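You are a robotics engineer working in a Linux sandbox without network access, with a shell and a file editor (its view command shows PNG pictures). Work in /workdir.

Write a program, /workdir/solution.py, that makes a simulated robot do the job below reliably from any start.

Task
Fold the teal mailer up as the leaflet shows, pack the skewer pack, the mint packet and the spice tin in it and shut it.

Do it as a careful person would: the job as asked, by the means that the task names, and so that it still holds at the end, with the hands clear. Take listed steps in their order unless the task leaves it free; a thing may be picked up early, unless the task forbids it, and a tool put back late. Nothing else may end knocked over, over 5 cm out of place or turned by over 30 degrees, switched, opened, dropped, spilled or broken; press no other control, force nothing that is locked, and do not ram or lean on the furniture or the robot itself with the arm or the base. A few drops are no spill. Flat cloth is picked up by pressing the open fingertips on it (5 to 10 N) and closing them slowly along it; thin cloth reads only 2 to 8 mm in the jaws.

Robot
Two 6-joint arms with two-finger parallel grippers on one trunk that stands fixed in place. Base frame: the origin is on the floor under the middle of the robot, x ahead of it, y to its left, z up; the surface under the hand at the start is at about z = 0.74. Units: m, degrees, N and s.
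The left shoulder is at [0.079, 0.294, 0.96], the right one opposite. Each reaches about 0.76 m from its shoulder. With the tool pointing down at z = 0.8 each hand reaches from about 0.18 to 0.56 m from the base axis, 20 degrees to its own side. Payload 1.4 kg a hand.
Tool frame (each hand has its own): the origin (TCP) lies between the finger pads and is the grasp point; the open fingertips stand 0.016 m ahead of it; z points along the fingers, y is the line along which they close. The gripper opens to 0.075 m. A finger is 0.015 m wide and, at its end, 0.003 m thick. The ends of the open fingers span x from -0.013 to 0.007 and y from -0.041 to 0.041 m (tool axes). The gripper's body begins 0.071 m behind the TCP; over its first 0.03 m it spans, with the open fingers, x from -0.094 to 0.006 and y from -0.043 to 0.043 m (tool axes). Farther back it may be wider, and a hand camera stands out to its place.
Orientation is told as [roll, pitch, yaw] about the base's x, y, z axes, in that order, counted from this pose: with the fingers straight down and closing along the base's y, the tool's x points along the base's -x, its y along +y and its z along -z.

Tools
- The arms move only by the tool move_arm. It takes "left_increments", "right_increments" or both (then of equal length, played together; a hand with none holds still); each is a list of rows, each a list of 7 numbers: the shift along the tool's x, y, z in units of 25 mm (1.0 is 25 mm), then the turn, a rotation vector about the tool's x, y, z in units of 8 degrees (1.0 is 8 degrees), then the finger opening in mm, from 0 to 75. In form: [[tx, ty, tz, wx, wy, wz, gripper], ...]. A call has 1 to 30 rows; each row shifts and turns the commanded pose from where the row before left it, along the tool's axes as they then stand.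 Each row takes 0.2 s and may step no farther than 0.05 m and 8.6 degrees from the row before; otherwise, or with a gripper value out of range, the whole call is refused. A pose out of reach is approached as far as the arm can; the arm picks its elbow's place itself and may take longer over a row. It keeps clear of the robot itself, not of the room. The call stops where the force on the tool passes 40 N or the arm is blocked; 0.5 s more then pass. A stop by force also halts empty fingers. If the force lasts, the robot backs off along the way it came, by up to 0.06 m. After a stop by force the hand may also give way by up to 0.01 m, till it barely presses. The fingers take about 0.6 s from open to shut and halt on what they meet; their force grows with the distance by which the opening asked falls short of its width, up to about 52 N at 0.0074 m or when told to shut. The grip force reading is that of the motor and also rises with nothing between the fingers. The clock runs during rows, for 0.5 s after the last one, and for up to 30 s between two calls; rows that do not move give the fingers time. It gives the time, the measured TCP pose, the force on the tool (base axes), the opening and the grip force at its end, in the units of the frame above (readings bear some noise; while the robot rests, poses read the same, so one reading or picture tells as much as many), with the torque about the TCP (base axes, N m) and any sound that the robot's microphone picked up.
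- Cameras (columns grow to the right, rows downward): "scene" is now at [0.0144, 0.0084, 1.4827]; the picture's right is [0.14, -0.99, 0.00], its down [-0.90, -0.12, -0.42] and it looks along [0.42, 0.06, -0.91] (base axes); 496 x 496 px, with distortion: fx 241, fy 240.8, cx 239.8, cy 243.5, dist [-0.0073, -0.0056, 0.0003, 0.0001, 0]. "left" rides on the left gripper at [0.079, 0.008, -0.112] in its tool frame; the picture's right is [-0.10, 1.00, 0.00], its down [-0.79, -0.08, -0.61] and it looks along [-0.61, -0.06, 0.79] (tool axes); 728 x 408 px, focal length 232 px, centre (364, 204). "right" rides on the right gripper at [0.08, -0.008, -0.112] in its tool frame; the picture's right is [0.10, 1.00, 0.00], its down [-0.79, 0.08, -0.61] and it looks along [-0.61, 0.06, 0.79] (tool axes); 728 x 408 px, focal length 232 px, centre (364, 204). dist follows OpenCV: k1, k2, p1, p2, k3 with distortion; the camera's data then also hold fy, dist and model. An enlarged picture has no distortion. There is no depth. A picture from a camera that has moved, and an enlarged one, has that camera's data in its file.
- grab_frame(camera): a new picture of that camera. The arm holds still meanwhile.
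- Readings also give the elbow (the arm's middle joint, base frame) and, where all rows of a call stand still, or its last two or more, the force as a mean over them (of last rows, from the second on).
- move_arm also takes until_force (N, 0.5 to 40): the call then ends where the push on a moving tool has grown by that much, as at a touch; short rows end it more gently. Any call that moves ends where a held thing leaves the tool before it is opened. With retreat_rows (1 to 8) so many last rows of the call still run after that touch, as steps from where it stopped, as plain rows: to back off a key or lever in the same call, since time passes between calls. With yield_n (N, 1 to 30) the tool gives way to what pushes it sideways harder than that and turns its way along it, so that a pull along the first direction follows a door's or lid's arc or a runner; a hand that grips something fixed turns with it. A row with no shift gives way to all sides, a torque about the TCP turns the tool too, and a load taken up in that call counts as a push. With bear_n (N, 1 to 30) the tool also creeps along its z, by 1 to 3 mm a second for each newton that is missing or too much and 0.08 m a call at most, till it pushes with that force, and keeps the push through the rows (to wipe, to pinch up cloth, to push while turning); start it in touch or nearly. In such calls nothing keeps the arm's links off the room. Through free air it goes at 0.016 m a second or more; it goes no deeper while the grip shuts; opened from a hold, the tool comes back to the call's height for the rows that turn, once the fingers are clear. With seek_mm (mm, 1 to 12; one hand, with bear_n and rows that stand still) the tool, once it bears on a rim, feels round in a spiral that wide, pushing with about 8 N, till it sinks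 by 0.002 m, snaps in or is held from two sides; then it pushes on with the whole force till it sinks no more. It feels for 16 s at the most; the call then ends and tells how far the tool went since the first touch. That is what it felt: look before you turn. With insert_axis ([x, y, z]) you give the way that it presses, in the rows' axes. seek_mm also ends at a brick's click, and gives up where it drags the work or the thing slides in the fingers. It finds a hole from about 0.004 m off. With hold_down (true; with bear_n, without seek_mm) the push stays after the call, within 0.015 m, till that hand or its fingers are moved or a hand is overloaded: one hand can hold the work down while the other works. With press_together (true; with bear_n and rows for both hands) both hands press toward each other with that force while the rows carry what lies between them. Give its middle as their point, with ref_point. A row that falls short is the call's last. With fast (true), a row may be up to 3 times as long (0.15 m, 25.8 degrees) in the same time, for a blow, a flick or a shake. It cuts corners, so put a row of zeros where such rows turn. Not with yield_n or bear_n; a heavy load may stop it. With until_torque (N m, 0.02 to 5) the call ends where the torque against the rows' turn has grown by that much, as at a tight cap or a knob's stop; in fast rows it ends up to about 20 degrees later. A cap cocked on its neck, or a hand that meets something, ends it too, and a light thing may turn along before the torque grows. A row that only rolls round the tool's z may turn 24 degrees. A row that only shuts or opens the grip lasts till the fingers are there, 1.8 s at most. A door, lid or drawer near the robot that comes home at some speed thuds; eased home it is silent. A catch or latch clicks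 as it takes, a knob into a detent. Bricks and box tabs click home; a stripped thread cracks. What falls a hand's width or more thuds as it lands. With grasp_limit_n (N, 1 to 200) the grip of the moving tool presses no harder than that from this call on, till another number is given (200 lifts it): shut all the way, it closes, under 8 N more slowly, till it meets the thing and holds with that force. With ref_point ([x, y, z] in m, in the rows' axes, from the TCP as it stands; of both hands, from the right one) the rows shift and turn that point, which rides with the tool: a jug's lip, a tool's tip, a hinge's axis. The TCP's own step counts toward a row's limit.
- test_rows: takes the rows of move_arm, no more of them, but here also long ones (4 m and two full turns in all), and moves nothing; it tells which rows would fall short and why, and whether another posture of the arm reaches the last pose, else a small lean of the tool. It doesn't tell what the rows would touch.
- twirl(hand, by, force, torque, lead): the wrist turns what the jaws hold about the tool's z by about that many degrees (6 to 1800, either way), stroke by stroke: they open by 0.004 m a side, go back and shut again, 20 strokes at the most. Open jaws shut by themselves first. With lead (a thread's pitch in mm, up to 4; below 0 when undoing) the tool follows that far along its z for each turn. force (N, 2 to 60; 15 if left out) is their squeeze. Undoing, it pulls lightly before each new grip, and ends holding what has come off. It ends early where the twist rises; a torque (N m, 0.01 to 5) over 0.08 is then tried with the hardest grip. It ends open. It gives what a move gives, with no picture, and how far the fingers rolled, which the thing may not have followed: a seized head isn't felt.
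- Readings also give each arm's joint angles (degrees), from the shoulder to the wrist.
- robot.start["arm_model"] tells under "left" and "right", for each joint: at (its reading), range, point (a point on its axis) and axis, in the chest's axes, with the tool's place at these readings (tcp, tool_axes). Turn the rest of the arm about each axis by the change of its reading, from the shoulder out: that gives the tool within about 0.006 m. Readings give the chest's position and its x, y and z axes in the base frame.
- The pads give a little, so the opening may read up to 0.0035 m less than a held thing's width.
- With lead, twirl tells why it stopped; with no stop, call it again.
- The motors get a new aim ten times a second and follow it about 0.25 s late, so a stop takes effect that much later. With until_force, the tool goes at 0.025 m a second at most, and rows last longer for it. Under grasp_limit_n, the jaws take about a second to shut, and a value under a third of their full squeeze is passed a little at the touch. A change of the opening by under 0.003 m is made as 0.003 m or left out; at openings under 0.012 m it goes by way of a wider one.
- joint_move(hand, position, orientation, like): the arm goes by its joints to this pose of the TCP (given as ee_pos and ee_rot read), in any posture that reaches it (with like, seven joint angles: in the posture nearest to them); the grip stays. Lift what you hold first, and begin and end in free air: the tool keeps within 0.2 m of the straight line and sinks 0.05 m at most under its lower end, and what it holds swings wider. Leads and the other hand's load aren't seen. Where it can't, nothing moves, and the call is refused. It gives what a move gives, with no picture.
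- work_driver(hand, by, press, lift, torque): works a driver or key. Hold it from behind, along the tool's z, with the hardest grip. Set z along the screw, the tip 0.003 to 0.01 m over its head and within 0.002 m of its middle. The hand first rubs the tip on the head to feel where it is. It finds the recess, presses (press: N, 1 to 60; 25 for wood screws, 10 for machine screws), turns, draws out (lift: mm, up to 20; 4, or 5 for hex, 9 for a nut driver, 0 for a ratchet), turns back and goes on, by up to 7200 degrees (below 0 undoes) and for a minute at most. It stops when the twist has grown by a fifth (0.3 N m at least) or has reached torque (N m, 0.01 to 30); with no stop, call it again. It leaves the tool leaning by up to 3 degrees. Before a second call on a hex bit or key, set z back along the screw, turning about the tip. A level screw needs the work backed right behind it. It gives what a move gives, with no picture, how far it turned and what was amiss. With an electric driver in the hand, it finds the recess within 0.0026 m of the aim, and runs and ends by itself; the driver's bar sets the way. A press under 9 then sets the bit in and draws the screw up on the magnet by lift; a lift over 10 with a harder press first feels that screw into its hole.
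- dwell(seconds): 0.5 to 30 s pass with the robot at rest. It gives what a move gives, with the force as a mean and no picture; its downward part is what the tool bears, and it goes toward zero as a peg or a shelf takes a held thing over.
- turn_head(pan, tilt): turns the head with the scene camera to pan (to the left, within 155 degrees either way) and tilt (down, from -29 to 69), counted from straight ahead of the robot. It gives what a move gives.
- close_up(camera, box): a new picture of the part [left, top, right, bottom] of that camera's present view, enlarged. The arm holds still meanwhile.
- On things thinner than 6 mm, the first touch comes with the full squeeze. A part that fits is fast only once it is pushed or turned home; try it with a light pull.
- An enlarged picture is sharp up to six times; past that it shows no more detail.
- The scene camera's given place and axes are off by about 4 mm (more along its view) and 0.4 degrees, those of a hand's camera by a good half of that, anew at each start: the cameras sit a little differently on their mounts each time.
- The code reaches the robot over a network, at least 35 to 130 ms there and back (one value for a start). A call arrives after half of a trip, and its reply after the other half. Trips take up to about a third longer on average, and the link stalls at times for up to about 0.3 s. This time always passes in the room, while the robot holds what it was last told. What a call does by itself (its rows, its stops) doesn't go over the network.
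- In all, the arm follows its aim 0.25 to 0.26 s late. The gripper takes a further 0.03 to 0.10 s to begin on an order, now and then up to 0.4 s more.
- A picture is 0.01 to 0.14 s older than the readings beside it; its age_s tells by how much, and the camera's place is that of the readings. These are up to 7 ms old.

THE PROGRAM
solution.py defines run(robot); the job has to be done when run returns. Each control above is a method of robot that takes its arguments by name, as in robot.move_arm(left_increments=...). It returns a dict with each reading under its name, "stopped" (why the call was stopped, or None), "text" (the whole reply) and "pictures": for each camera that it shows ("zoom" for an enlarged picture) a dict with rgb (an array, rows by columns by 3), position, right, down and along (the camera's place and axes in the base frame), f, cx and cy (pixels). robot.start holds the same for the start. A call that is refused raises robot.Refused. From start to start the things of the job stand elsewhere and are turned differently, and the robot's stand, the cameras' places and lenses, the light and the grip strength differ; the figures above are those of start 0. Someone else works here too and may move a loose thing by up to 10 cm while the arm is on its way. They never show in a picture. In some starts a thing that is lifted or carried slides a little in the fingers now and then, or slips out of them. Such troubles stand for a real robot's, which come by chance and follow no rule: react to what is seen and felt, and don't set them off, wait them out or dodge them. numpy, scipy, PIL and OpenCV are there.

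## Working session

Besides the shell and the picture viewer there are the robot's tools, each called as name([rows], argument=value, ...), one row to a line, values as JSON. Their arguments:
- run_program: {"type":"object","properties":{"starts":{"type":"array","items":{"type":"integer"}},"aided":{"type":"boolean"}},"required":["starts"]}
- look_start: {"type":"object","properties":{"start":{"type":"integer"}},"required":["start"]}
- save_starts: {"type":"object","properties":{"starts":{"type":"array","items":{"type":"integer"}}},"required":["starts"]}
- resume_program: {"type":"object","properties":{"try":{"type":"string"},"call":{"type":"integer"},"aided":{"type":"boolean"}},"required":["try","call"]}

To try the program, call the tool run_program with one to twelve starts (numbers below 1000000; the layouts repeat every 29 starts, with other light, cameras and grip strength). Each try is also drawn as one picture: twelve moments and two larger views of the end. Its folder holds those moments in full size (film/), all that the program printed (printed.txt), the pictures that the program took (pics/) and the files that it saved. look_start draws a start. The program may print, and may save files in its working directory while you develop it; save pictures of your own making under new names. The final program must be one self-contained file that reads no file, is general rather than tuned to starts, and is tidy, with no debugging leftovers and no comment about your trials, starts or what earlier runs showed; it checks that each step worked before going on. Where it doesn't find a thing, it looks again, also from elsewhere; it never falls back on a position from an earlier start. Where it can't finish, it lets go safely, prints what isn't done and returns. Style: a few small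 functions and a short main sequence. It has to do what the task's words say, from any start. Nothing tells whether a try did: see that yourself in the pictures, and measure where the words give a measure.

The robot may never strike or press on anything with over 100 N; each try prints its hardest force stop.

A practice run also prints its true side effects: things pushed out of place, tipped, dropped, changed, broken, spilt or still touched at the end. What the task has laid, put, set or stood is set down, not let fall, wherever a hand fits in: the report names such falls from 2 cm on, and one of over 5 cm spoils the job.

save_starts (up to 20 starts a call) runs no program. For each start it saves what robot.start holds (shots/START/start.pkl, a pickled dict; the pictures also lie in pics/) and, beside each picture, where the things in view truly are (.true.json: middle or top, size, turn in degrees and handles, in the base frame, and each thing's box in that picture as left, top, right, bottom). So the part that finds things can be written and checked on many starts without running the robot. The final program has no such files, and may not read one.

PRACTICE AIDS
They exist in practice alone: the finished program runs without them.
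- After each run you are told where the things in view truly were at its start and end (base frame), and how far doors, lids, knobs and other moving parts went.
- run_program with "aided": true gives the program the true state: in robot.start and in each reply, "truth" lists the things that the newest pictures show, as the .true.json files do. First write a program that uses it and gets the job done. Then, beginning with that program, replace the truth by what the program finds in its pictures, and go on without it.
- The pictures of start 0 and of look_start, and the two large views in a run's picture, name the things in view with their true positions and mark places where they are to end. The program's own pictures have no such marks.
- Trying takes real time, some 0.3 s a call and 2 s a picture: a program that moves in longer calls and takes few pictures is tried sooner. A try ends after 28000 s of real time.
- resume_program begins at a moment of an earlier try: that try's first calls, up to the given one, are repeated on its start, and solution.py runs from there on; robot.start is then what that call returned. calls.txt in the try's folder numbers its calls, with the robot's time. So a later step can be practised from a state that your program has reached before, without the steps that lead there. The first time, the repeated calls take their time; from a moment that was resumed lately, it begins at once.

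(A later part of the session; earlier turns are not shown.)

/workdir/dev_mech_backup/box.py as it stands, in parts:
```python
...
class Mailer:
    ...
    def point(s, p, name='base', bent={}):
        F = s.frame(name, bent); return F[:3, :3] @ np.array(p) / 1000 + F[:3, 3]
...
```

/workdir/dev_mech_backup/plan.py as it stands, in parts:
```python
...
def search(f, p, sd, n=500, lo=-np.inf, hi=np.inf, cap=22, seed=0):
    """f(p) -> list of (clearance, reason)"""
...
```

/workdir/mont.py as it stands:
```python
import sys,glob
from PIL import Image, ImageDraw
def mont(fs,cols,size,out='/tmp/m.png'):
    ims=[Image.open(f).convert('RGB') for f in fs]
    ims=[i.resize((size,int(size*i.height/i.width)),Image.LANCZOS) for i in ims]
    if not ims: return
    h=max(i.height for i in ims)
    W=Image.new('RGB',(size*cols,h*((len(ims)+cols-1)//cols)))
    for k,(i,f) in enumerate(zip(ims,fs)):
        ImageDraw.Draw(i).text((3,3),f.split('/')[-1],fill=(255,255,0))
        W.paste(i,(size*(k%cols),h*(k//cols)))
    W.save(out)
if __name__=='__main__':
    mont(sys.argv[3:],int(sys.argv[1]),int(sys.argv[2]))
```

View /tmp/m.png

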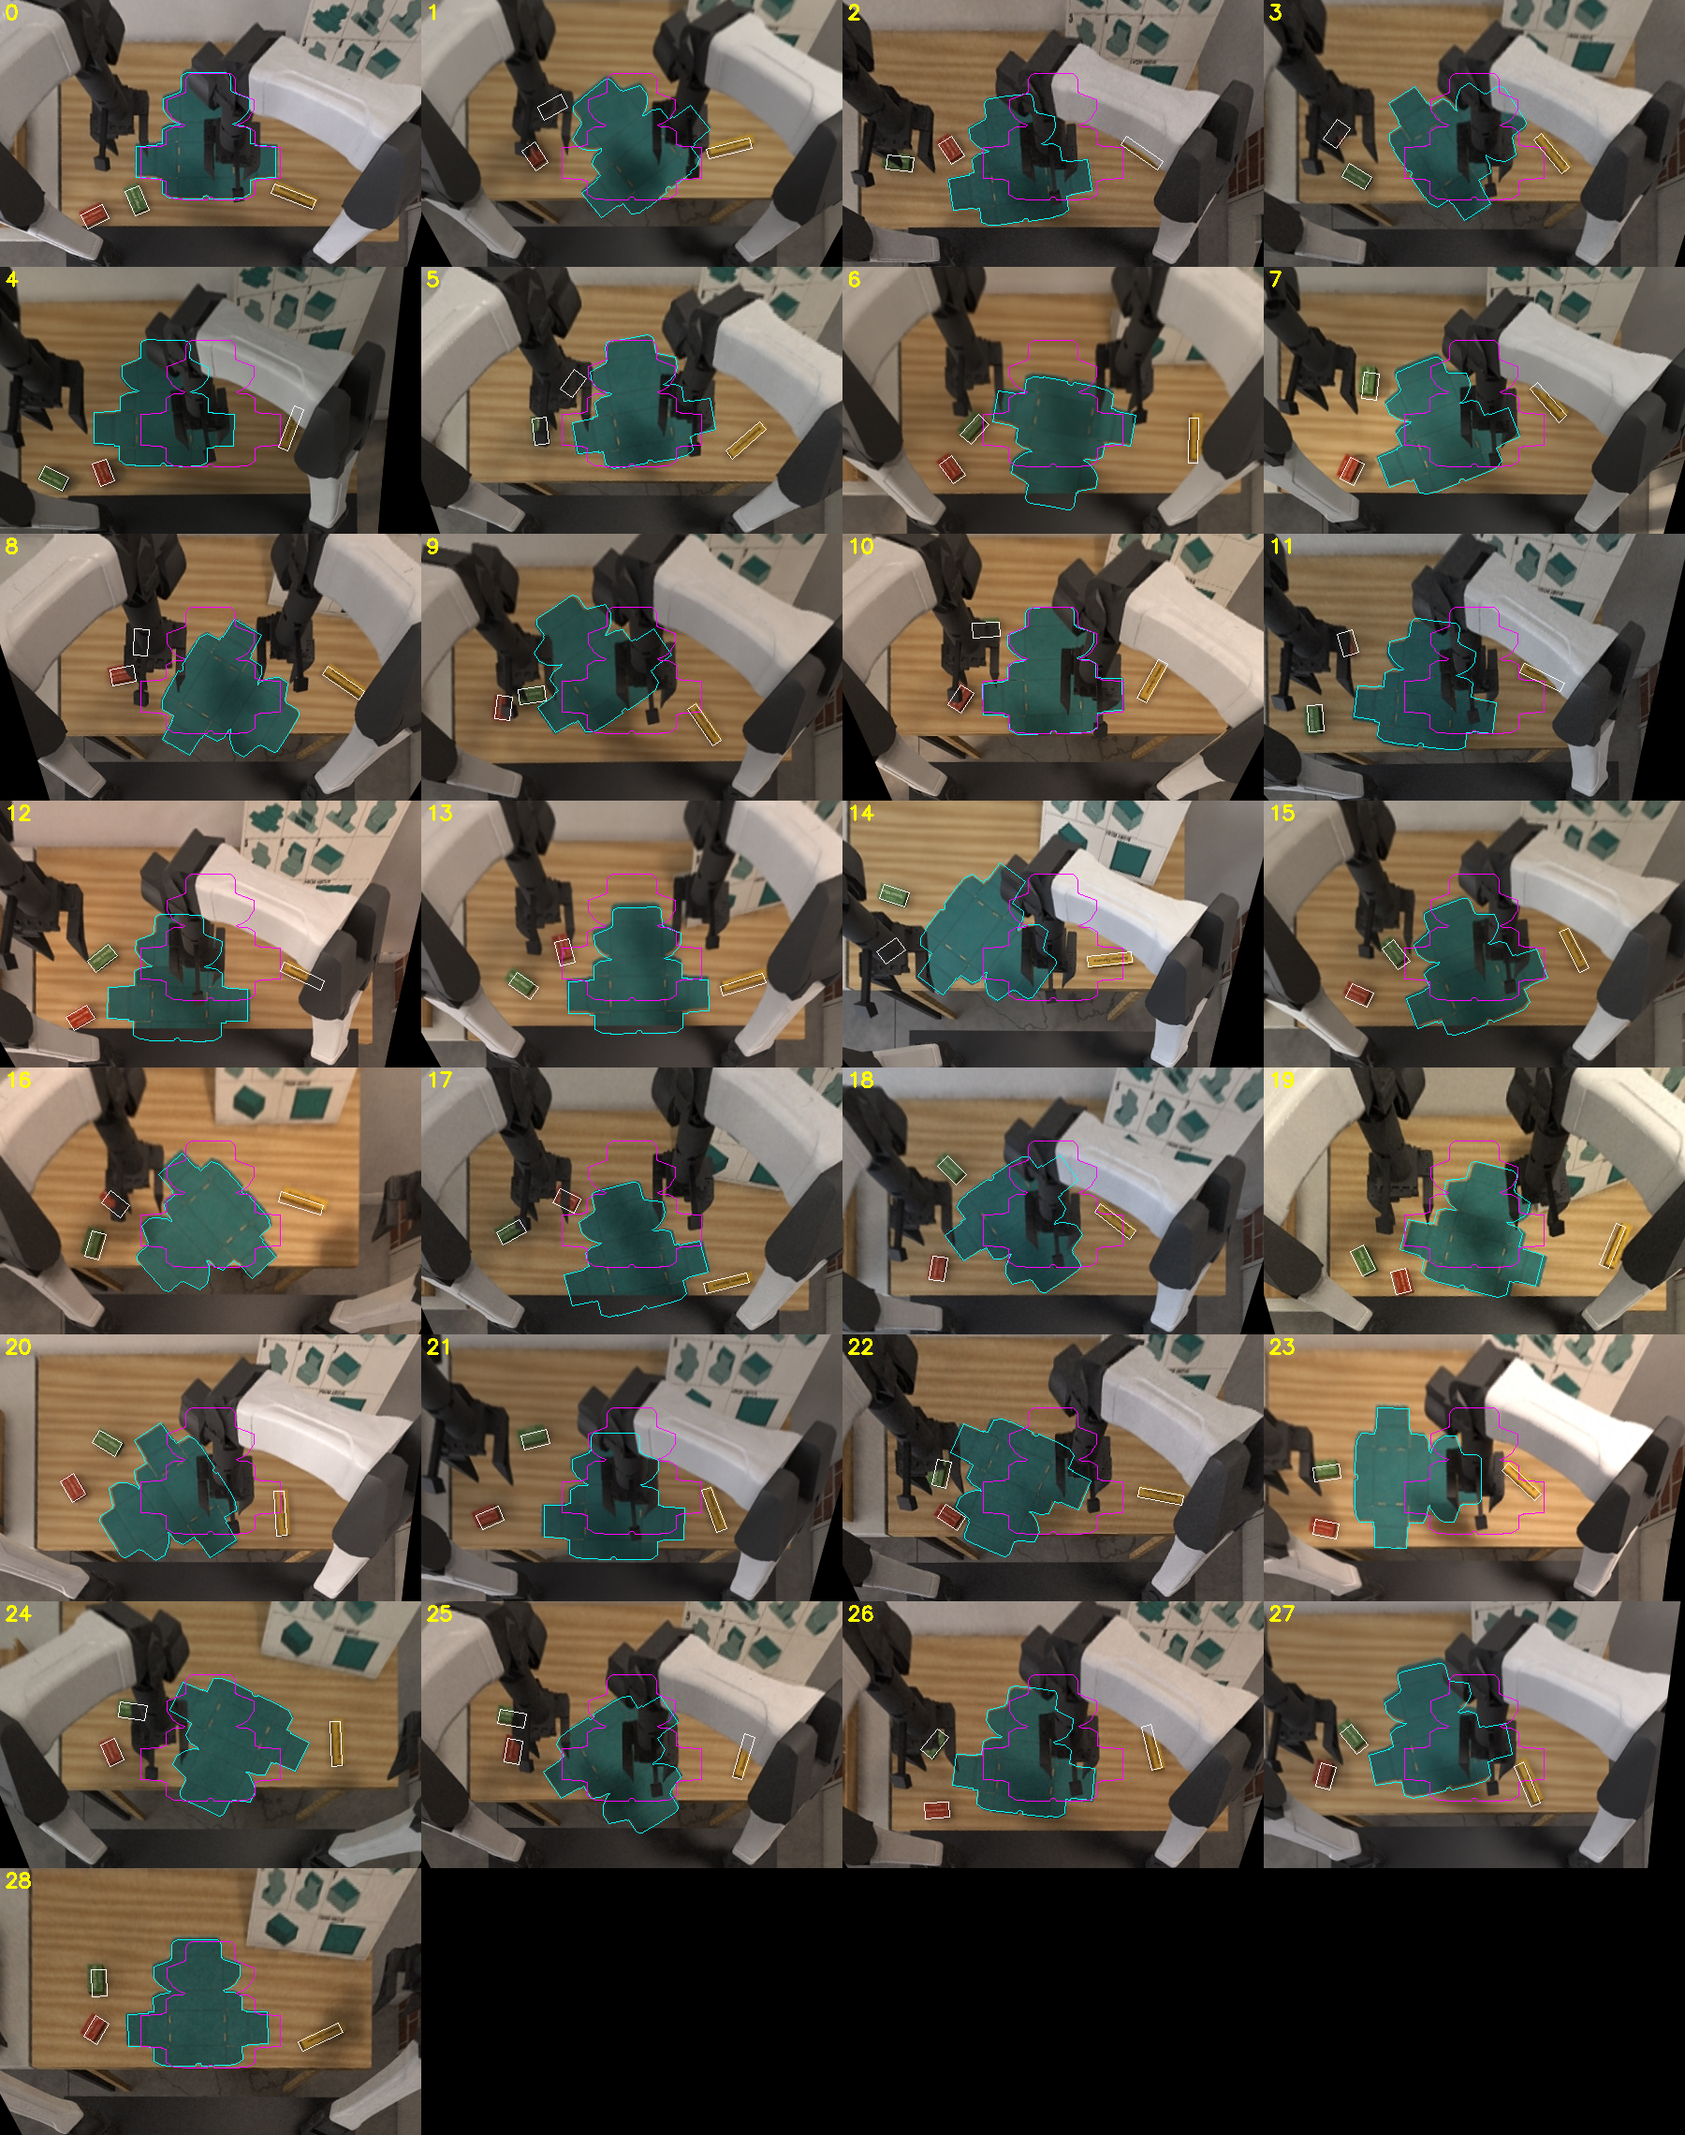

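```bash
cd /workdir && python3 - <<'P'
import json,numpy as np
for n in range(29):
    T={}
    for c in ('scene','left','right'):
        for t in json.load(open(f'shots/{n}/pics/000_{c}.true.json'))['things']: T[t['name']]=t
    m=T['teal mailer']
    s=f"{n:2d} box {m['centre'][0]:.2f} {m['centre'][1]:+.2f} {((m['yaw']+90+180)%360-180):+4.0f} |"
    for k in ('skewer pack','mint packet','spice tin'):
        if k in T: t=T[k]; s+=f" {k[:4]} {t['centre'][0]:.2f} {t['centre'][1]:+.2f} {t['yaw']%180:3.0f} {[round(1000*x) for x in t['size']]} |"
        else: s+=f' {k[:4]} ? |'
    print(s,[k for k in T if 'mailer' not in k and k not in ('skewer pack','mint packet','spice tin')])
P
```

```text
 0 box 0.42 +0.02   +0 | skew 0.30 -0.29  68 [158, 36, 16] | mint 0.28 +0.26  23 [95, 52, 16] | spic 0.23 +0.41 116 [85, 55, 17] | []
 1 box 0.42 -0.05  +39 | skew 0.47 -0.35 104 [158, 36, 16] | mint 0.62 +0.28 119 [95, 52, 16] | spic 0.44 +0.34  34 [85, 55, 17] | []
 2 box 0.34 +0.12   +8 | skew 0.46 -0.32  55 [158, 36, 16] | mint 0.42 +0.55  84 [95, 52, 16] | spic 0.47 +0.36  34 [85, 55, 17] | []
 3 box 0.45 +0.12  -57 | skew 0.45 -0.28  40 [158, 36, 16] | mint 0.37 +0.42  59 [95, 52, 16] | spic 0.52 +0.49 145 [85, 55, 17] | []
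 4 box 0.42 +0.17   -1 | skew 0.43 -0.29 159 [158, 36, 16] | mint 0.25 +0.56  62 [95, 52, 16] | spic 0.27 +0.38  21 [85, 55, 17] | []
 5 box 0.43 -0.04  +10 | skew 0.38 -0.41 131 [158, 36, 16] | mint 0.41 +0.33   6 [95, 52, 16] | spic 0.58 +0.21 143 [85, 55, 17] | []
 6 box 0.46 -0.04 +170 | skew 0.38 -0.50 179 [158, 36, 16] | mint 0.42 +0.28 138 [95, 52, 16] | spic 0.28 +0.36  36 [85, 55, 17] | []
 7 box 0.36 +0.09  +21 | skew 0.52 -0.26  42 [158, 36, 16] | mint 0.57 +0.37 174 [95, 52, 16] | spic 0.27 +0.43 155 [85, 55, 17] | []
 8 box 0.45 -0.01 -121 | skew 0.47 -0.47  56 [158, 36, 16] | mint 0.61 +0.25 177 [95, 52, 16] | spic 0.49 +0.31 101 [85, 55, 17] | []
 9 box 0.48 +0.10  +34 | skew 0.32 -0.26  35 [158, 36, 16] | mint 0.42 +0.35  98 [95, 52, 16] | spic 0.38 +0.46 173 [85, 55, 17] | []
10 box 0.42 +0.00   +2 | skew 0.47 -0.35 151 [158, 36, 16] | mint 0.66 +0.24  93 [95, 52, 16] | spic 0.41 +0.33 146 [85, 55, 17] | []
11 box 0.37 +0.17   -7 | skew 0.49 -0.24  64 [158, 36, 16] | mint 0.34 +0.56   4 [95, 52, 16] | spic 0.61 +0.45  16 [85, 55, 17] | []
12 box 0.28 +0.12   -1 | skew 0.38 -0.33  65 [158, 36, 16] | mint 0.44 +0.39 128 [95, 52, 16] | spic 0.23 +0.46 122 [85, 55, 17] | []
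13 box 0.30 -0.02   +1 | skew 0.34 -0.40 107 [158, 36, 16] | mint 0.34 +0.39  55 [95, 52, 16] | spic 0.46 +0.24  15 [85, 55, 17] | []
14 box 0.54 +0.29 -126 | skew 0.43 -0.20  96 [158, 36, 16] | mint 0.66 +0.56  73 [95, 52, 16] | spic 0.47 +0.58 126 [85, 55, 17] | []
15 box 0.33 -0.01  +21 | skew 0.47 -0.35  27 [158, 36, 16] | mint 0.45 +0.28  37 [95, 52, 16] | spic 0.31 +0.41  66 [85, 55, 17] | []
16 box 0.47 -0.02 +132 | skew 0.52 -0.32  72 [158, 36, 16] | mint 0.37 +0.41 164 [95, 52, 16] | spic 0.51 +0.34  52 [85, 55, 17] | []
17 box 0.27 -0.01  +14 | skew 0.23 -0.34 104 [158, 36, 16] | mint 0.41 +0.43 120 [95, 52, 16] | spic 0.53 +0.23  63 [85, 55, 17] | []
18 box 0.50 +0.15 -145 | skew 0.45 -0.22  52 [158, 36, 16] | mint 0.63 +0.36  46 [95, 52, 16] | spic 0.28 +0.41 171 [85, 55, 17] | []
19 box 0.34 +0.01  -15 | skew 0.36 -0.49 157 [158, 36, 16] | mint 0.31 +0.40  26 [95, 52, 16] | spic 0.24 +0.26  14 [85, 55, 17] | []
20 box 0.45 +0.09 +123 | skew 0.36 -0.25   4 [158, 36, 16] | mint 0.61 +0.37  59 [95, 52, 16] | spic 0.45 +0.49  31 [85, 55, 17] | []
21 box 0.33 +0.06   -1 | skew 0.38 -0.29  20 [158, 36, 16] | mint 0.62 +0.34 105 [95, 52, 16] | spic 0.35 +0.50 112 [85, 55, 17] | []
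22 box 0.53 +0.11 +156 | skew 0.42 -0.38  79 [158, 36, 16] | mint 0.50 +0.40 167 [95, 52, 16] | spic 0.35 +0.36  57 [85, 55, 17] | []
23 box 0.49 +0.29  -91 | skew 0.47 -0.17  47 [158, 36, 16] | mint 0.51 +0.53  98 [95, 52, 16] | spic 0.31 +0.53  78 [85, 55, 17] | []
24 box 0.55 -0.10 +154 | skew 0.49 -0.45   2 [158, 36, 16] | mint 0.61 +0.28  82 [95, 52, 16] | spic 0.46 +0.35  24 [85, 55, 17] | []
25 box 0.48 +0.07 -147 | skew 0.45 -0.40 163 [158, 36, 16] | mint 0.58 +0.43  80 [95, 52, 16] | spic 0.47 +0.42 170 [85, 55, 17] | []
26 box 0.37 +0.10   -6 | skew 0.48 -0.35  14 [158, 36, 16] | mint 0.49 +0.42 142 [95, 52, 16] | spic 0.26 +0.41  93 [85, 55, 17] | []
27 box 0.45 +0.12  +13 | skew 0.35 -0.19  23 [158, 36, 16] | mint 0.51 +0.43  40 [95, 52, 16] | spic 0.38 +0.53 165 [85, 55, 17] | []
28 box 0.43 +0.04   +1 | skew 0.40 -0.39 115 [158, 36, 16] | mint 0.59 +0.40   2 [95, 52, 16] | spic 0.42 +0.41 148 [85, 55, 17] | ['leaflet']
```

```bash
cd /workdir && ls runs/049_start0/pics runs/050_start0/pics runs/057_start0/pics runs/061_start0/pics runs/062_start0/pics | grep -v json | tr '\n' ' '; a=$(ls runs/049_start0/pics/*.png | tail -2); b=$(ls runs/050_start0/pics/*zoom*.png | tail -1); c=$(ls runs/055_start0/pics/*zoom*.png | tail -1); d=$(ls runs/061_start0/pics/*zoom*.png | tail -1); e=$(ls runs/062_start0/pics/*zoom*.png | tail -1); python3 mont.py 3 496 $a $b $c $d $e
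```

```text
runs/049_start0/pics: 082_zoom.png 108_zoom.png 109_right.png 114_zoom.png 115_right.png  runs/050_start0/pics: 141_zoom.png 146_zoom.png 161_zoom.png 166_zoom.png 196_zoom.png 200_zoom.png 216_zoom.png 220_zoom.png  runs/057_start0/pics: 406_zoom.png  runs/061_start0/pics: 419_zoom.png 438_zoom.png 466_zoom.png 481_zoom.png 483_zoom.png 485_zoom.png 487_zoom.png 489_zoom.png 491_zoom.png 502_zoom.png  runs/062_start0/pics: 501_zoom.png 
```

View /tmp/m.png

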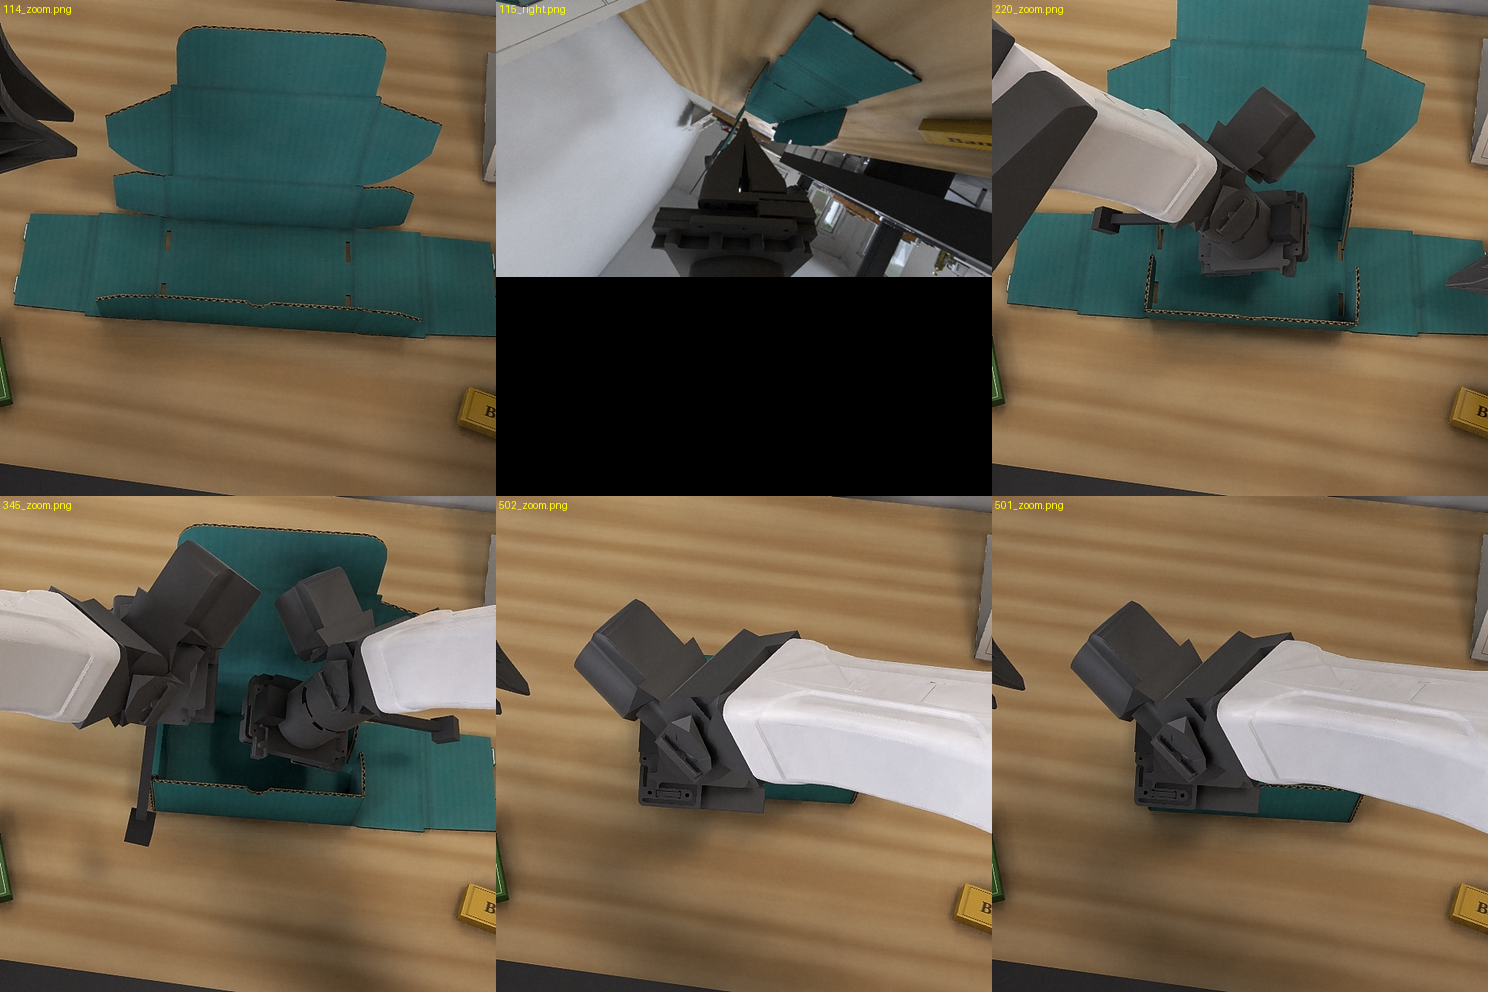

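```bash
cd /workdir && mkdir -p src
cat > src/1_geometry.py <<'E'
"""Folds the teal mailer, packs the three goods in it and shuts it.

Lengths are in mm, forces in N, angles in degrees (joints and rotation vectors in radians). Poses are 4 x 4 matrices
in the base frame. The mailer's own axes, from the middle of its base: u toward the lid, v to the left, h up.
"""
import re
from functools import partial

import cv2
import numpy as np
from scipy.optimize import least_squares
from scipy.spatial import cKDTree
from scipy.spatial.transform import Rotation

TABLE = 740.0
UP = np.array([0.0, 0.0, 1.0])
NONE = np.zeros(3)
TIP = np.array([0.0, 0.0, 16.0])


class Trouble(Exception):
    """A move or a check has failed."""


def expect(condition, complaint):
    if not condition:
        raise Trouble(complaint)


# ---------------------------------------------------------------- geometry

def sin(degrees):
    return np.sin(np.radians(degrees))


def cos(degrees):
    return np.cos(np.radians(degrees))


def level(heading):
    return np.array([cos(heading), sin(heading), 0.0])


def bearing(vector):
    return np.degrees(np.arctan2(vector[1], vector[0]))


def wrapped(angle, period=360):
    return (angle + period / 2) % period - period / 2


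def turning(vector):
    return cv2.Rodrigues(np.array(vector, float))[0]


def turn_of(axes):
    return Rotation.from_matrix(axes).as_rotvec()


def frame(origin, axes=np.eye(3)):
    pose = np.eye(4)
    pose[:3, :3], pose[:3, 3] = axes, origin
    return pose


def hinged(point, vector):
    """The turn by a rotation vector about a point."""
    axes = turning(vector)
    return frame(point - axes @ point, axes)


def nudge(six):
    return frame(six[:3], turning(six[3:]))


def carry(pose, points):
    return np.asarray(points, float) @ pose[:3, :3].T + pose[:3, 3]


def seen_from(pose, points):
    return (np.asarray(points, float) - pose[:3, 3]) @ pose[:3, :3]


def shifted(pose, by):
    return frame(pose[:3, 3] + by, pose[:3, :3])


def drawn_back(pose, by):
    return shifted(pose, -by * pose[:3, 2])


def step_between(a, b):
    """Shift and rotation vector from pose a to pose b, in a's axes."""
    return seen_from(a, b[:3, 3]), turn_of(a[:3, :3].T @ b[:3, :3])


def line(a, b, step, turn, least=1):
    """Poses from a (left out) to b, at most step and turn apart."""
    shift, vector = step_between(a, b)
    count = int(np.ceil(max(least, np.linalg.norm(shift) / step, np.degrees(np.linalg.norm(vector)) / turn)))
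    return [a @ nudge(np.r_[shift, vector] * i / count) for i in range(1, count + 1)]


def tool(point, along, camera, tip=TIP):
    """The pose with the tool's point `tip` at `point`, the fingers along `along`, the camera's side toward `camera`."""
    z = np.array(along, float) / np.linalg.norm(along)
    x = np.array(camera, float) - z * (z @ camera)
    x /= np.linalg.norm(x)
    axes = np.array([x, np.cross(z, x), z]).T
    return frame(point - axes @ tip, axes)


def leaning(heading, tilt, roll):
    """Finger and camera directions of a hand tilted from straight down toward `heading`; at no roll the camera trails."""
    ahead = level(heading)
    trailing = -cos(tilt) * ahead - sin(tilt) * UP
    return sin(tilt) * ahead - cos(tilt) * UP, cos(roll) * trailing + sin(roll) * level(heading + 90)


def sided(side, heading, tilt, roll):
    """A lean given for the left hand (side 1), mirrored for the right one (side -1)."""
    return side * heading, tilt, side * roll

E
cat > src/2_arms.py <<'E'

# ---------------------------------------------------------------- arms

JOINTS = [0, 1, 3, 4, 5, 6]
FRICTION = np.radians([[0.32, 1.0, 0.65, 1.2, 0.9, 0.9], [-0.52, -1.2, -1.15, -1.0, -1.1, -1.2]])  # lag, either way
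STIFFNESS = np.array([80e3, 80e3, 80e3, 10e3, 10e3, 10e3])  # N mm a radian
MARGIN = np.radians([[3], [-3]])


class Arm:
    """One soft arm. It truly stands at its joint readings plus `offsets`, and it is led by its joints: the order
    runs ahead of the aim by the joints' friction and by the give that makes the wanted push.

    A route is a list of (joints, opening, push)."""

    def __init__(self, rig, name):
        self.rig, self.name, self.side = rig, name, 1 if name == 'left' else -1
        model, chest = rig.reply['arm_model'][name], 1000 * np.array(rig.reply['chest position'])
        self.zero, self.limits = np.radians(model['at'])[JOINTS], np.radians(model['range'])[JOINTS].T
        self.pivots = 1000 * np.array(model['point'])[JOINTS] + chest
        self.axes = np.array([axis / np.linalg.norm(axis) for axis in np.array(model['axis'])[JOINTS]])
        self.tool = frame(1000 * np.array(model['tcp']) + chest, turning(turn_of(np.array(model['tool_axes']).T)))
        self.offsets, self.friction, self.width = np.zeros(6), FRICTION.copy(), self.opening
        self.reset(rig.reply)

    def reset(self, reply):
        axes = Rotation.from_euler('xyz', reply[self.name + '_ee_rot'], degrees=True).as_matrix() * [-1, 1, -1]
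        self.order = frame(1000 * np.array(reply[self.name + '_ee_pos']), axes)
        self.aim, self.sent, self.push = self.joints, self.joints, NONE
        self.drift, self.extra = np.zeros(6), np.zeros(6)

    @property
    def joints(self):
        return np.radians(self.rig.reply[self.name + '_joint angles'])[JOINTS]

    @property
    def opening(self):
        return 1000 * self.rig.reply[self.name + '_width']

    @property
    def pose(self):
        return self.forward(self.joints + self.offsets)[0]

    @property
    def goal(self):
        return self.forward(self.aim + self.offsets)[0]

    def forward(self, joints, point=NONE):
        """The tool's pose, and the Jacobian of one of its points."""
        link, axes, pivots = np.eye(4), [], []
        for axis, pivot, angle in zip(self.axes, self.pivots, joints - self.zero):
            axes.append(link[:3, :3] @ axis)
            pivots.append(carry(link, pivot))
            link = link @ hinged(pivot, axis * angle)
        pose = link @ self.tool
        return pose, np.hstack([np.cross(axes, carry(pose, point) - pivots), axes]).T

    def solve(self, pose, joints, slack=25):
        """Joints that put the fingertips where `pose` has them, with the hand turned at most `slack` off it."""
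        low, high = self.limits + MARGIN
        joints, weight = np.clip(joints, low, high), np.array([1, 1, 1, 10, 10, 10])
        for _ in range(60):
            now, jacobian = self.forward(joints + self.offsets, TIP)
            miss = np.r_[carry(pose, TIP) - carry(now, TIP), turn_of(pose[:3, :3] @ now[:3, :3].T)]
            jacobian *= weight[:, None]
            for _ in range(2):
                step = np.linalg.solve(jacobian.T @ jacobian + 0.1 * np.eye(6), jacobian.T @ (miss * weight))
                jacobian[:, ((joints <= low) & (step < 0)) | ((joints >= high) & (step > 0))] = 0
            if np.abs(step).max() < 1e-4:
                break
            joints = np.clip(joints + step * min(1, 0.2 / np.abs(step).max()), low, high)
        expect(np.linalg.norm(miss[:3]) < 1 and np.linalg.norm(miss[3:]) < np.radians(slack), 'a pose is out of reach')
        return joints

    def rows(self, joints, width, push):
        """Take up a new aim; gives the pose to order for it."""
        self.drift = np.clip(self.drift + (joints - self.aim) / np.radians(0.05), -1, 1)
        self.aim, self.width, self.push = joints, width, push
        lead = np.where(self.drift > 0, self.friction[0], -self.friction[1]) * self.drift
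        give = self.forward(joints)[1][:3].T @ push / STIFFNESS
        self.sent = np.clip(joints + lead + give + self.extra, *(self.limits + MARGIN / 4))
        return self.forward(self.sent)[0]

    def route(self, *poses, width=None, push=NONE, step=40, turn=8):
        last, joints, route = self.goal, self.aim, []
        self.extra = np.zeros(6)
        for pose in poses:
            for between in line(last, pose, step, turn):
                joints = self.solve(between, joints)
                route.append((joints, self.width if width is None else width, push))
            last = pose
        return route

    def stay(self, push=None, width=None, rows=1):
        """A route that only changes the push or the opening."""
        return [(self.aim, self.width if width is None else width, self.push if push is None else push)] * rows

    def play(self, route):
        self.rig.play({self: route})

    def go(self, *poses, **how):
        self.play(self.route(*poses, **how))

    def reach(self, *poses, step=25, **how):
        """Go, and work off what friction leaves of the way."""
        before = self.joints
        self.go(*poses, step=step, turn=6, **how)
        for _ in range(4):
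            short, moved, before = self.aim - self.joints, self.joints - before, self.joints
            for j in np.flatnonzero((np.abs(self.drift) == 1) & (np.maximum(moved * self.drift, short * self.drift) > 0.002)):
                way = int(self.drift[j] < 0)
                self.friction[way, j] = FRICTION[way, j] + np.clip(self.sent[j] - before[j] - FRICTION[way, j], -0.025, 0.025)
            shift, vector = step_between(self.pose, self.goal)
            if np.linalg.norm(shift) < 1.2 and np.linalg.norm(vector) < 0.014:
                break
            self.drift = np.where(np.abs(short) > 0.0015, np.sign(short), self.drift)
            self.play(self.stay())

    def insist(self, gain=0.9, rows=1):
        """Lean harder where a load keeps the hand from its aim."""
        self.extra = np.clip(self.extra + gain * (self.aim - self.joints), -0.1, 0.1)
        self.play(self.stay(rows=rows))

    def follow(self, keys, aim, steps, burst=30, gain=0):
        """Move through key rows of numbers; aim(*row) gives (pose, opening, push) for any row between them."""
        route, joints, keys = [], self.aim, np.array(keys, float)
        for a, b in zip(keys, keys[1:]):
            for row in np.linspace(a, b, int((np.abs(b - a) / steps).max()) + 2)[1:]:
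                pose, width, push = aim(*row)
                joints = self.solve(pose, joints)
                route.append((joints, width, push))
        self.extra = np.zeros(6)
        for i in range(0, len(route), burst):
            self.play(route[i:i + burst])
            self.extra = np.clip(self.extra + gain * (self.aim - self.joints), -0.1, 0.1)


class Rig:
    """Both arms, and the robot's latest reply."""

    def __init__(self, robot):
        self.robot, self.reply, self.heard = robot, robot.start, ''
        self.left, self.right = self.arms = Arm(self, 'left'), Arm(self, 'right')

    def hands(self, side):
        """The hand of that side, and the other one."""
        return self.arms[::side]

    def call(self, control, **arguments):
        try:
            return getattr(self.robot, control)(**arguments)
        except self.robot.Refused as refusal:
            raise Trouble(f'{control} was refused: {refusal}') from refusal

    def move(self, control, **arguments):
        self.reply = self.call(control, **arguments)
        self.heard += ''.join(str(value) for key, value in self.reply.items() if 'sound' in key)
        return self.reply

    def wait(self, seconds):
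        self.move('dwell', seconds=seconds)

    def play(self, routes):
        """Play routes of one or both arms together."""
        rows, source = {arm: [] for arm in routes}, []
        for i in range(max(map(len, routes.values()))):
            orders = {arm: arm.rows(*route[min(i, len(route) - 1)]) for arm, route in routes.items()}
            count = max(len(line(arm.order, order, 48, 8.4)) for arm, order in orders.items())
            source += [i] * count
            for arm, order in orders.items():
                for pose in line(arm.order, order, 48, 8.4, count):
                    shift, vector = step_between(arm.order, pose)
                    rows[arm].append([*(shift / 25).tolist(), *(np.degrees(vector) / 8).tolist(), float(arm.width)])
                    arm.order = pose
        for first in range(0, len(source), 30):
            reply = self.move('move_arm', **{arm.name + '_increments': rows[arm][first:first + 30] for arm in rows})
            stop = reply['stopped'] or ', '.join(key for key in reply if 'reach' in key)
            if stop:
                again = {arm: arm.stay() for arm in self.arms}
                self.relax()
                expect('left the tool' in stop, f'the arm stopped: {stop}')
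                done = source[min(first + int(re.search(r'row (\d+)', stop)[1]), len(source)) - 1]
                self.play({**again, **{arm: route[done:] or route[-1:] for arm, route in routes.items()}})
                return

    def relax(self):
        """Order both arms to where they are."""
        for arm in self.arms:
            reply = self.reply
            try:
                self.move('joint_move', hand=arm.name, position=reply[arm.name + '_ee_pos'],
                          orientation=reply[arm.name + '_ee_rot'], like=reply[arm.name + '_joint angles'])
            except Trouble as trouble:
                print(trouble)
            arm.reset(reply)

E
python3 - <<'P'
import pickle,numpy as np
np.set_printoptions(precision=3,suppress=True,linewidth=200)
for n in range(0,29,2):
    s=pickle.load(open(f'/workdir/shots/{n}/start.pkl','rb')); p=s['pictures']
    print(n,s['chest position'],np.abs(np.array(s['chest axes'])-np.eye(3)).max(),[ (c,round(p[c]['f']),p[c]['rgb'].shape[:2],'dist' in p[c]) for c in p], s['left_joint angles'][:2],s['right_ee_pos'])
print(s['arm_model']['left'])
P
```

```text
0 [0.0002, 0.0002, 0.9601] 0.0 [('scene', 241, (496, 496), True), ('right', 232, (408, 728), False), ('left', 232, (408, 728), False)] [16.0, 13.4] [0.2687, -0.0475, 0.9502]
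2 [-0.0002, 0.0001, 0.9602] 0.0004 [('scene', 231, (496, 496), True), ('right', 232, (408, 728), False), ('left', 232, (408, 728), False)] [-5.4, -1.6] [0.268, 0.0046, 0.9506]
4 [0.0, -0.0001, 0.96] 0.0004 [('scene', 264, (496, 496), True), ('right', 232, (408, 728), False), ('left', 232, (408, 728), False)] [-4.8, -1.4] [0.2681, 0.0279, 0.9521]
6 [0.0001, 0.0, 0.9599] 0.0004 [('scene', 213, (496, 496), True), ('right', 232, (408, 728), False), ('left', 232, (408, 728), False)] [21.6, 21.1] [0.3578, -0.164, 0.951]
8 [0.0, 0.0001, 0.96] 0.0004 [('scene', 266, (496, 496), True), ('right', 232, (408, 728), False), ('left', 232, (408, 728), False)] [32.1, 17.8] [0.3538, -0.1729, 0.9512]
10 [-0.0001, -0.0001, 0.96] 0.0004 [('scene', 271, (496, 496), True), ('right', 232, (408, 728), False), ('left', 232, (408, 728), False)] [18.4, 16.8] [0.2603, -0.0805, 0.9882]
12 [-0.0002, -0.0001, 0.96] 0.0004 [('scene', 268, (496, 496), True), ('right', 232, (408, 728), False), ('left', 232, (408, 728), False)] [-4.3, -0.7] [0.2665, 0.0357, 0.9505]
14 [-0.0002, 0.0001, 0.9601] 0.0004 [('scene', 263, (496, 496), True), ('right', 232, (408, 728), False), ('left', 232, (408, 728), False)] [-6.1, -12.5] [0.2692, 0.0188, 0.9521]
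16 [0.0001, -0.0002, 0.9599] 0.0004 [('scene', 224, (496, 496), True), ('right', 232, (408, 728), False), ('left', 232, (408, 728), False)] [21.2, 20.7] [0.2781, -0.4341, 0.9734]
18 [0.0001, 0.0, 0.96] 0.0004 [('scene', 226, (496, 496), True), ('right', 232, (408, 728), False), ('left', 232, (408, 728), False)] [2.7, -3.9] [0.2686, 0.007, 0.9516]
20 [0.0002, 0.0001, 0.9601] 0.0004 [('scene', 240, (496, 496), True), ('right', 232, (408, 728), False), ('left', 232, (408, 728), False)] [-52.3, 22.3] [0.2709, -0.0272, 0.9506]
22 [-0.0001, -0.0002, 0.9602] 0.0004 [('scene', 234, (496, 496), True), ('right', 232, (408, 728), False), ('left', 232, (408, 728), False)] [9.8, 4.9] [0.3225, -0.079, 0.951]
24 [-0.0001, 0.0001, 0.9601] 0.0004 [('scene', 246, (496, 496), True), ('right', 232, (408, 728), False), ('left', 232, (408, 728), False)] [32.1, 17.5] [0.2543, -0.469, 0.9994]
26 [-0.0001, -0.0, 0.96] 0.0 [('scene', 245, (496, 496), True), ('right', 232, (408, 728), False), ('left', 232, (408, 728), False)] [5.5, -0.6] [0.2705, -0.0253, 0.9808]
28 [-0.0002, 0.0001, 0.96] 0.0004 [('scene', 218, (496, 496), True), ('right', 232, (408, 728), False), ('left', 232, (408, 728), False)] [-46.3, 22.8] [0.3628, -0.4653, 0.9502]
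{'at': [-46.27, 22.81, 0.0, 83.86, 72.64, 90.55, -45.36], 'range': [[-148.0, 173.0], [-88.0, 118.0], [0.0, 0.0], [2.0, 175.0], [-88.0, 88.0], [2.0, 178.0], [-118.0, 118.0]], 'point': [[0.06, 0.3, -0.0409], [0.0738, 0.3144, 0.0], [0.0738, 0.3144, 0.0], [0.1446, 0.3884, 0.2434], [0.3187, 0.5704, 0.2306], [0.3466, 0.5996, 0.157], [0.3194, 0.5716, 0.1213]], 'axis': [[0.0, 0.0, -1.0], [-0.7226, 0.6913, 0.0], [0.0, 0.0, 0.0], [-0.7226, 0.6913, 0.0], [-0.7226, 0.6913, 0.0], [0.6912, 0.7226, 0.012], [-0.0014, -0.0153, 0.9999]], 'slides': [False, False, False, False, False, False, False], 'tcp': [0.2756, 0.5729, -0.0098], 'tool_axes': [[-0.9999, -0.016, -0.0017], [-0.016, 0.9998, 0.0153], [0.0014, 0.0153, -0.9999]]}
```

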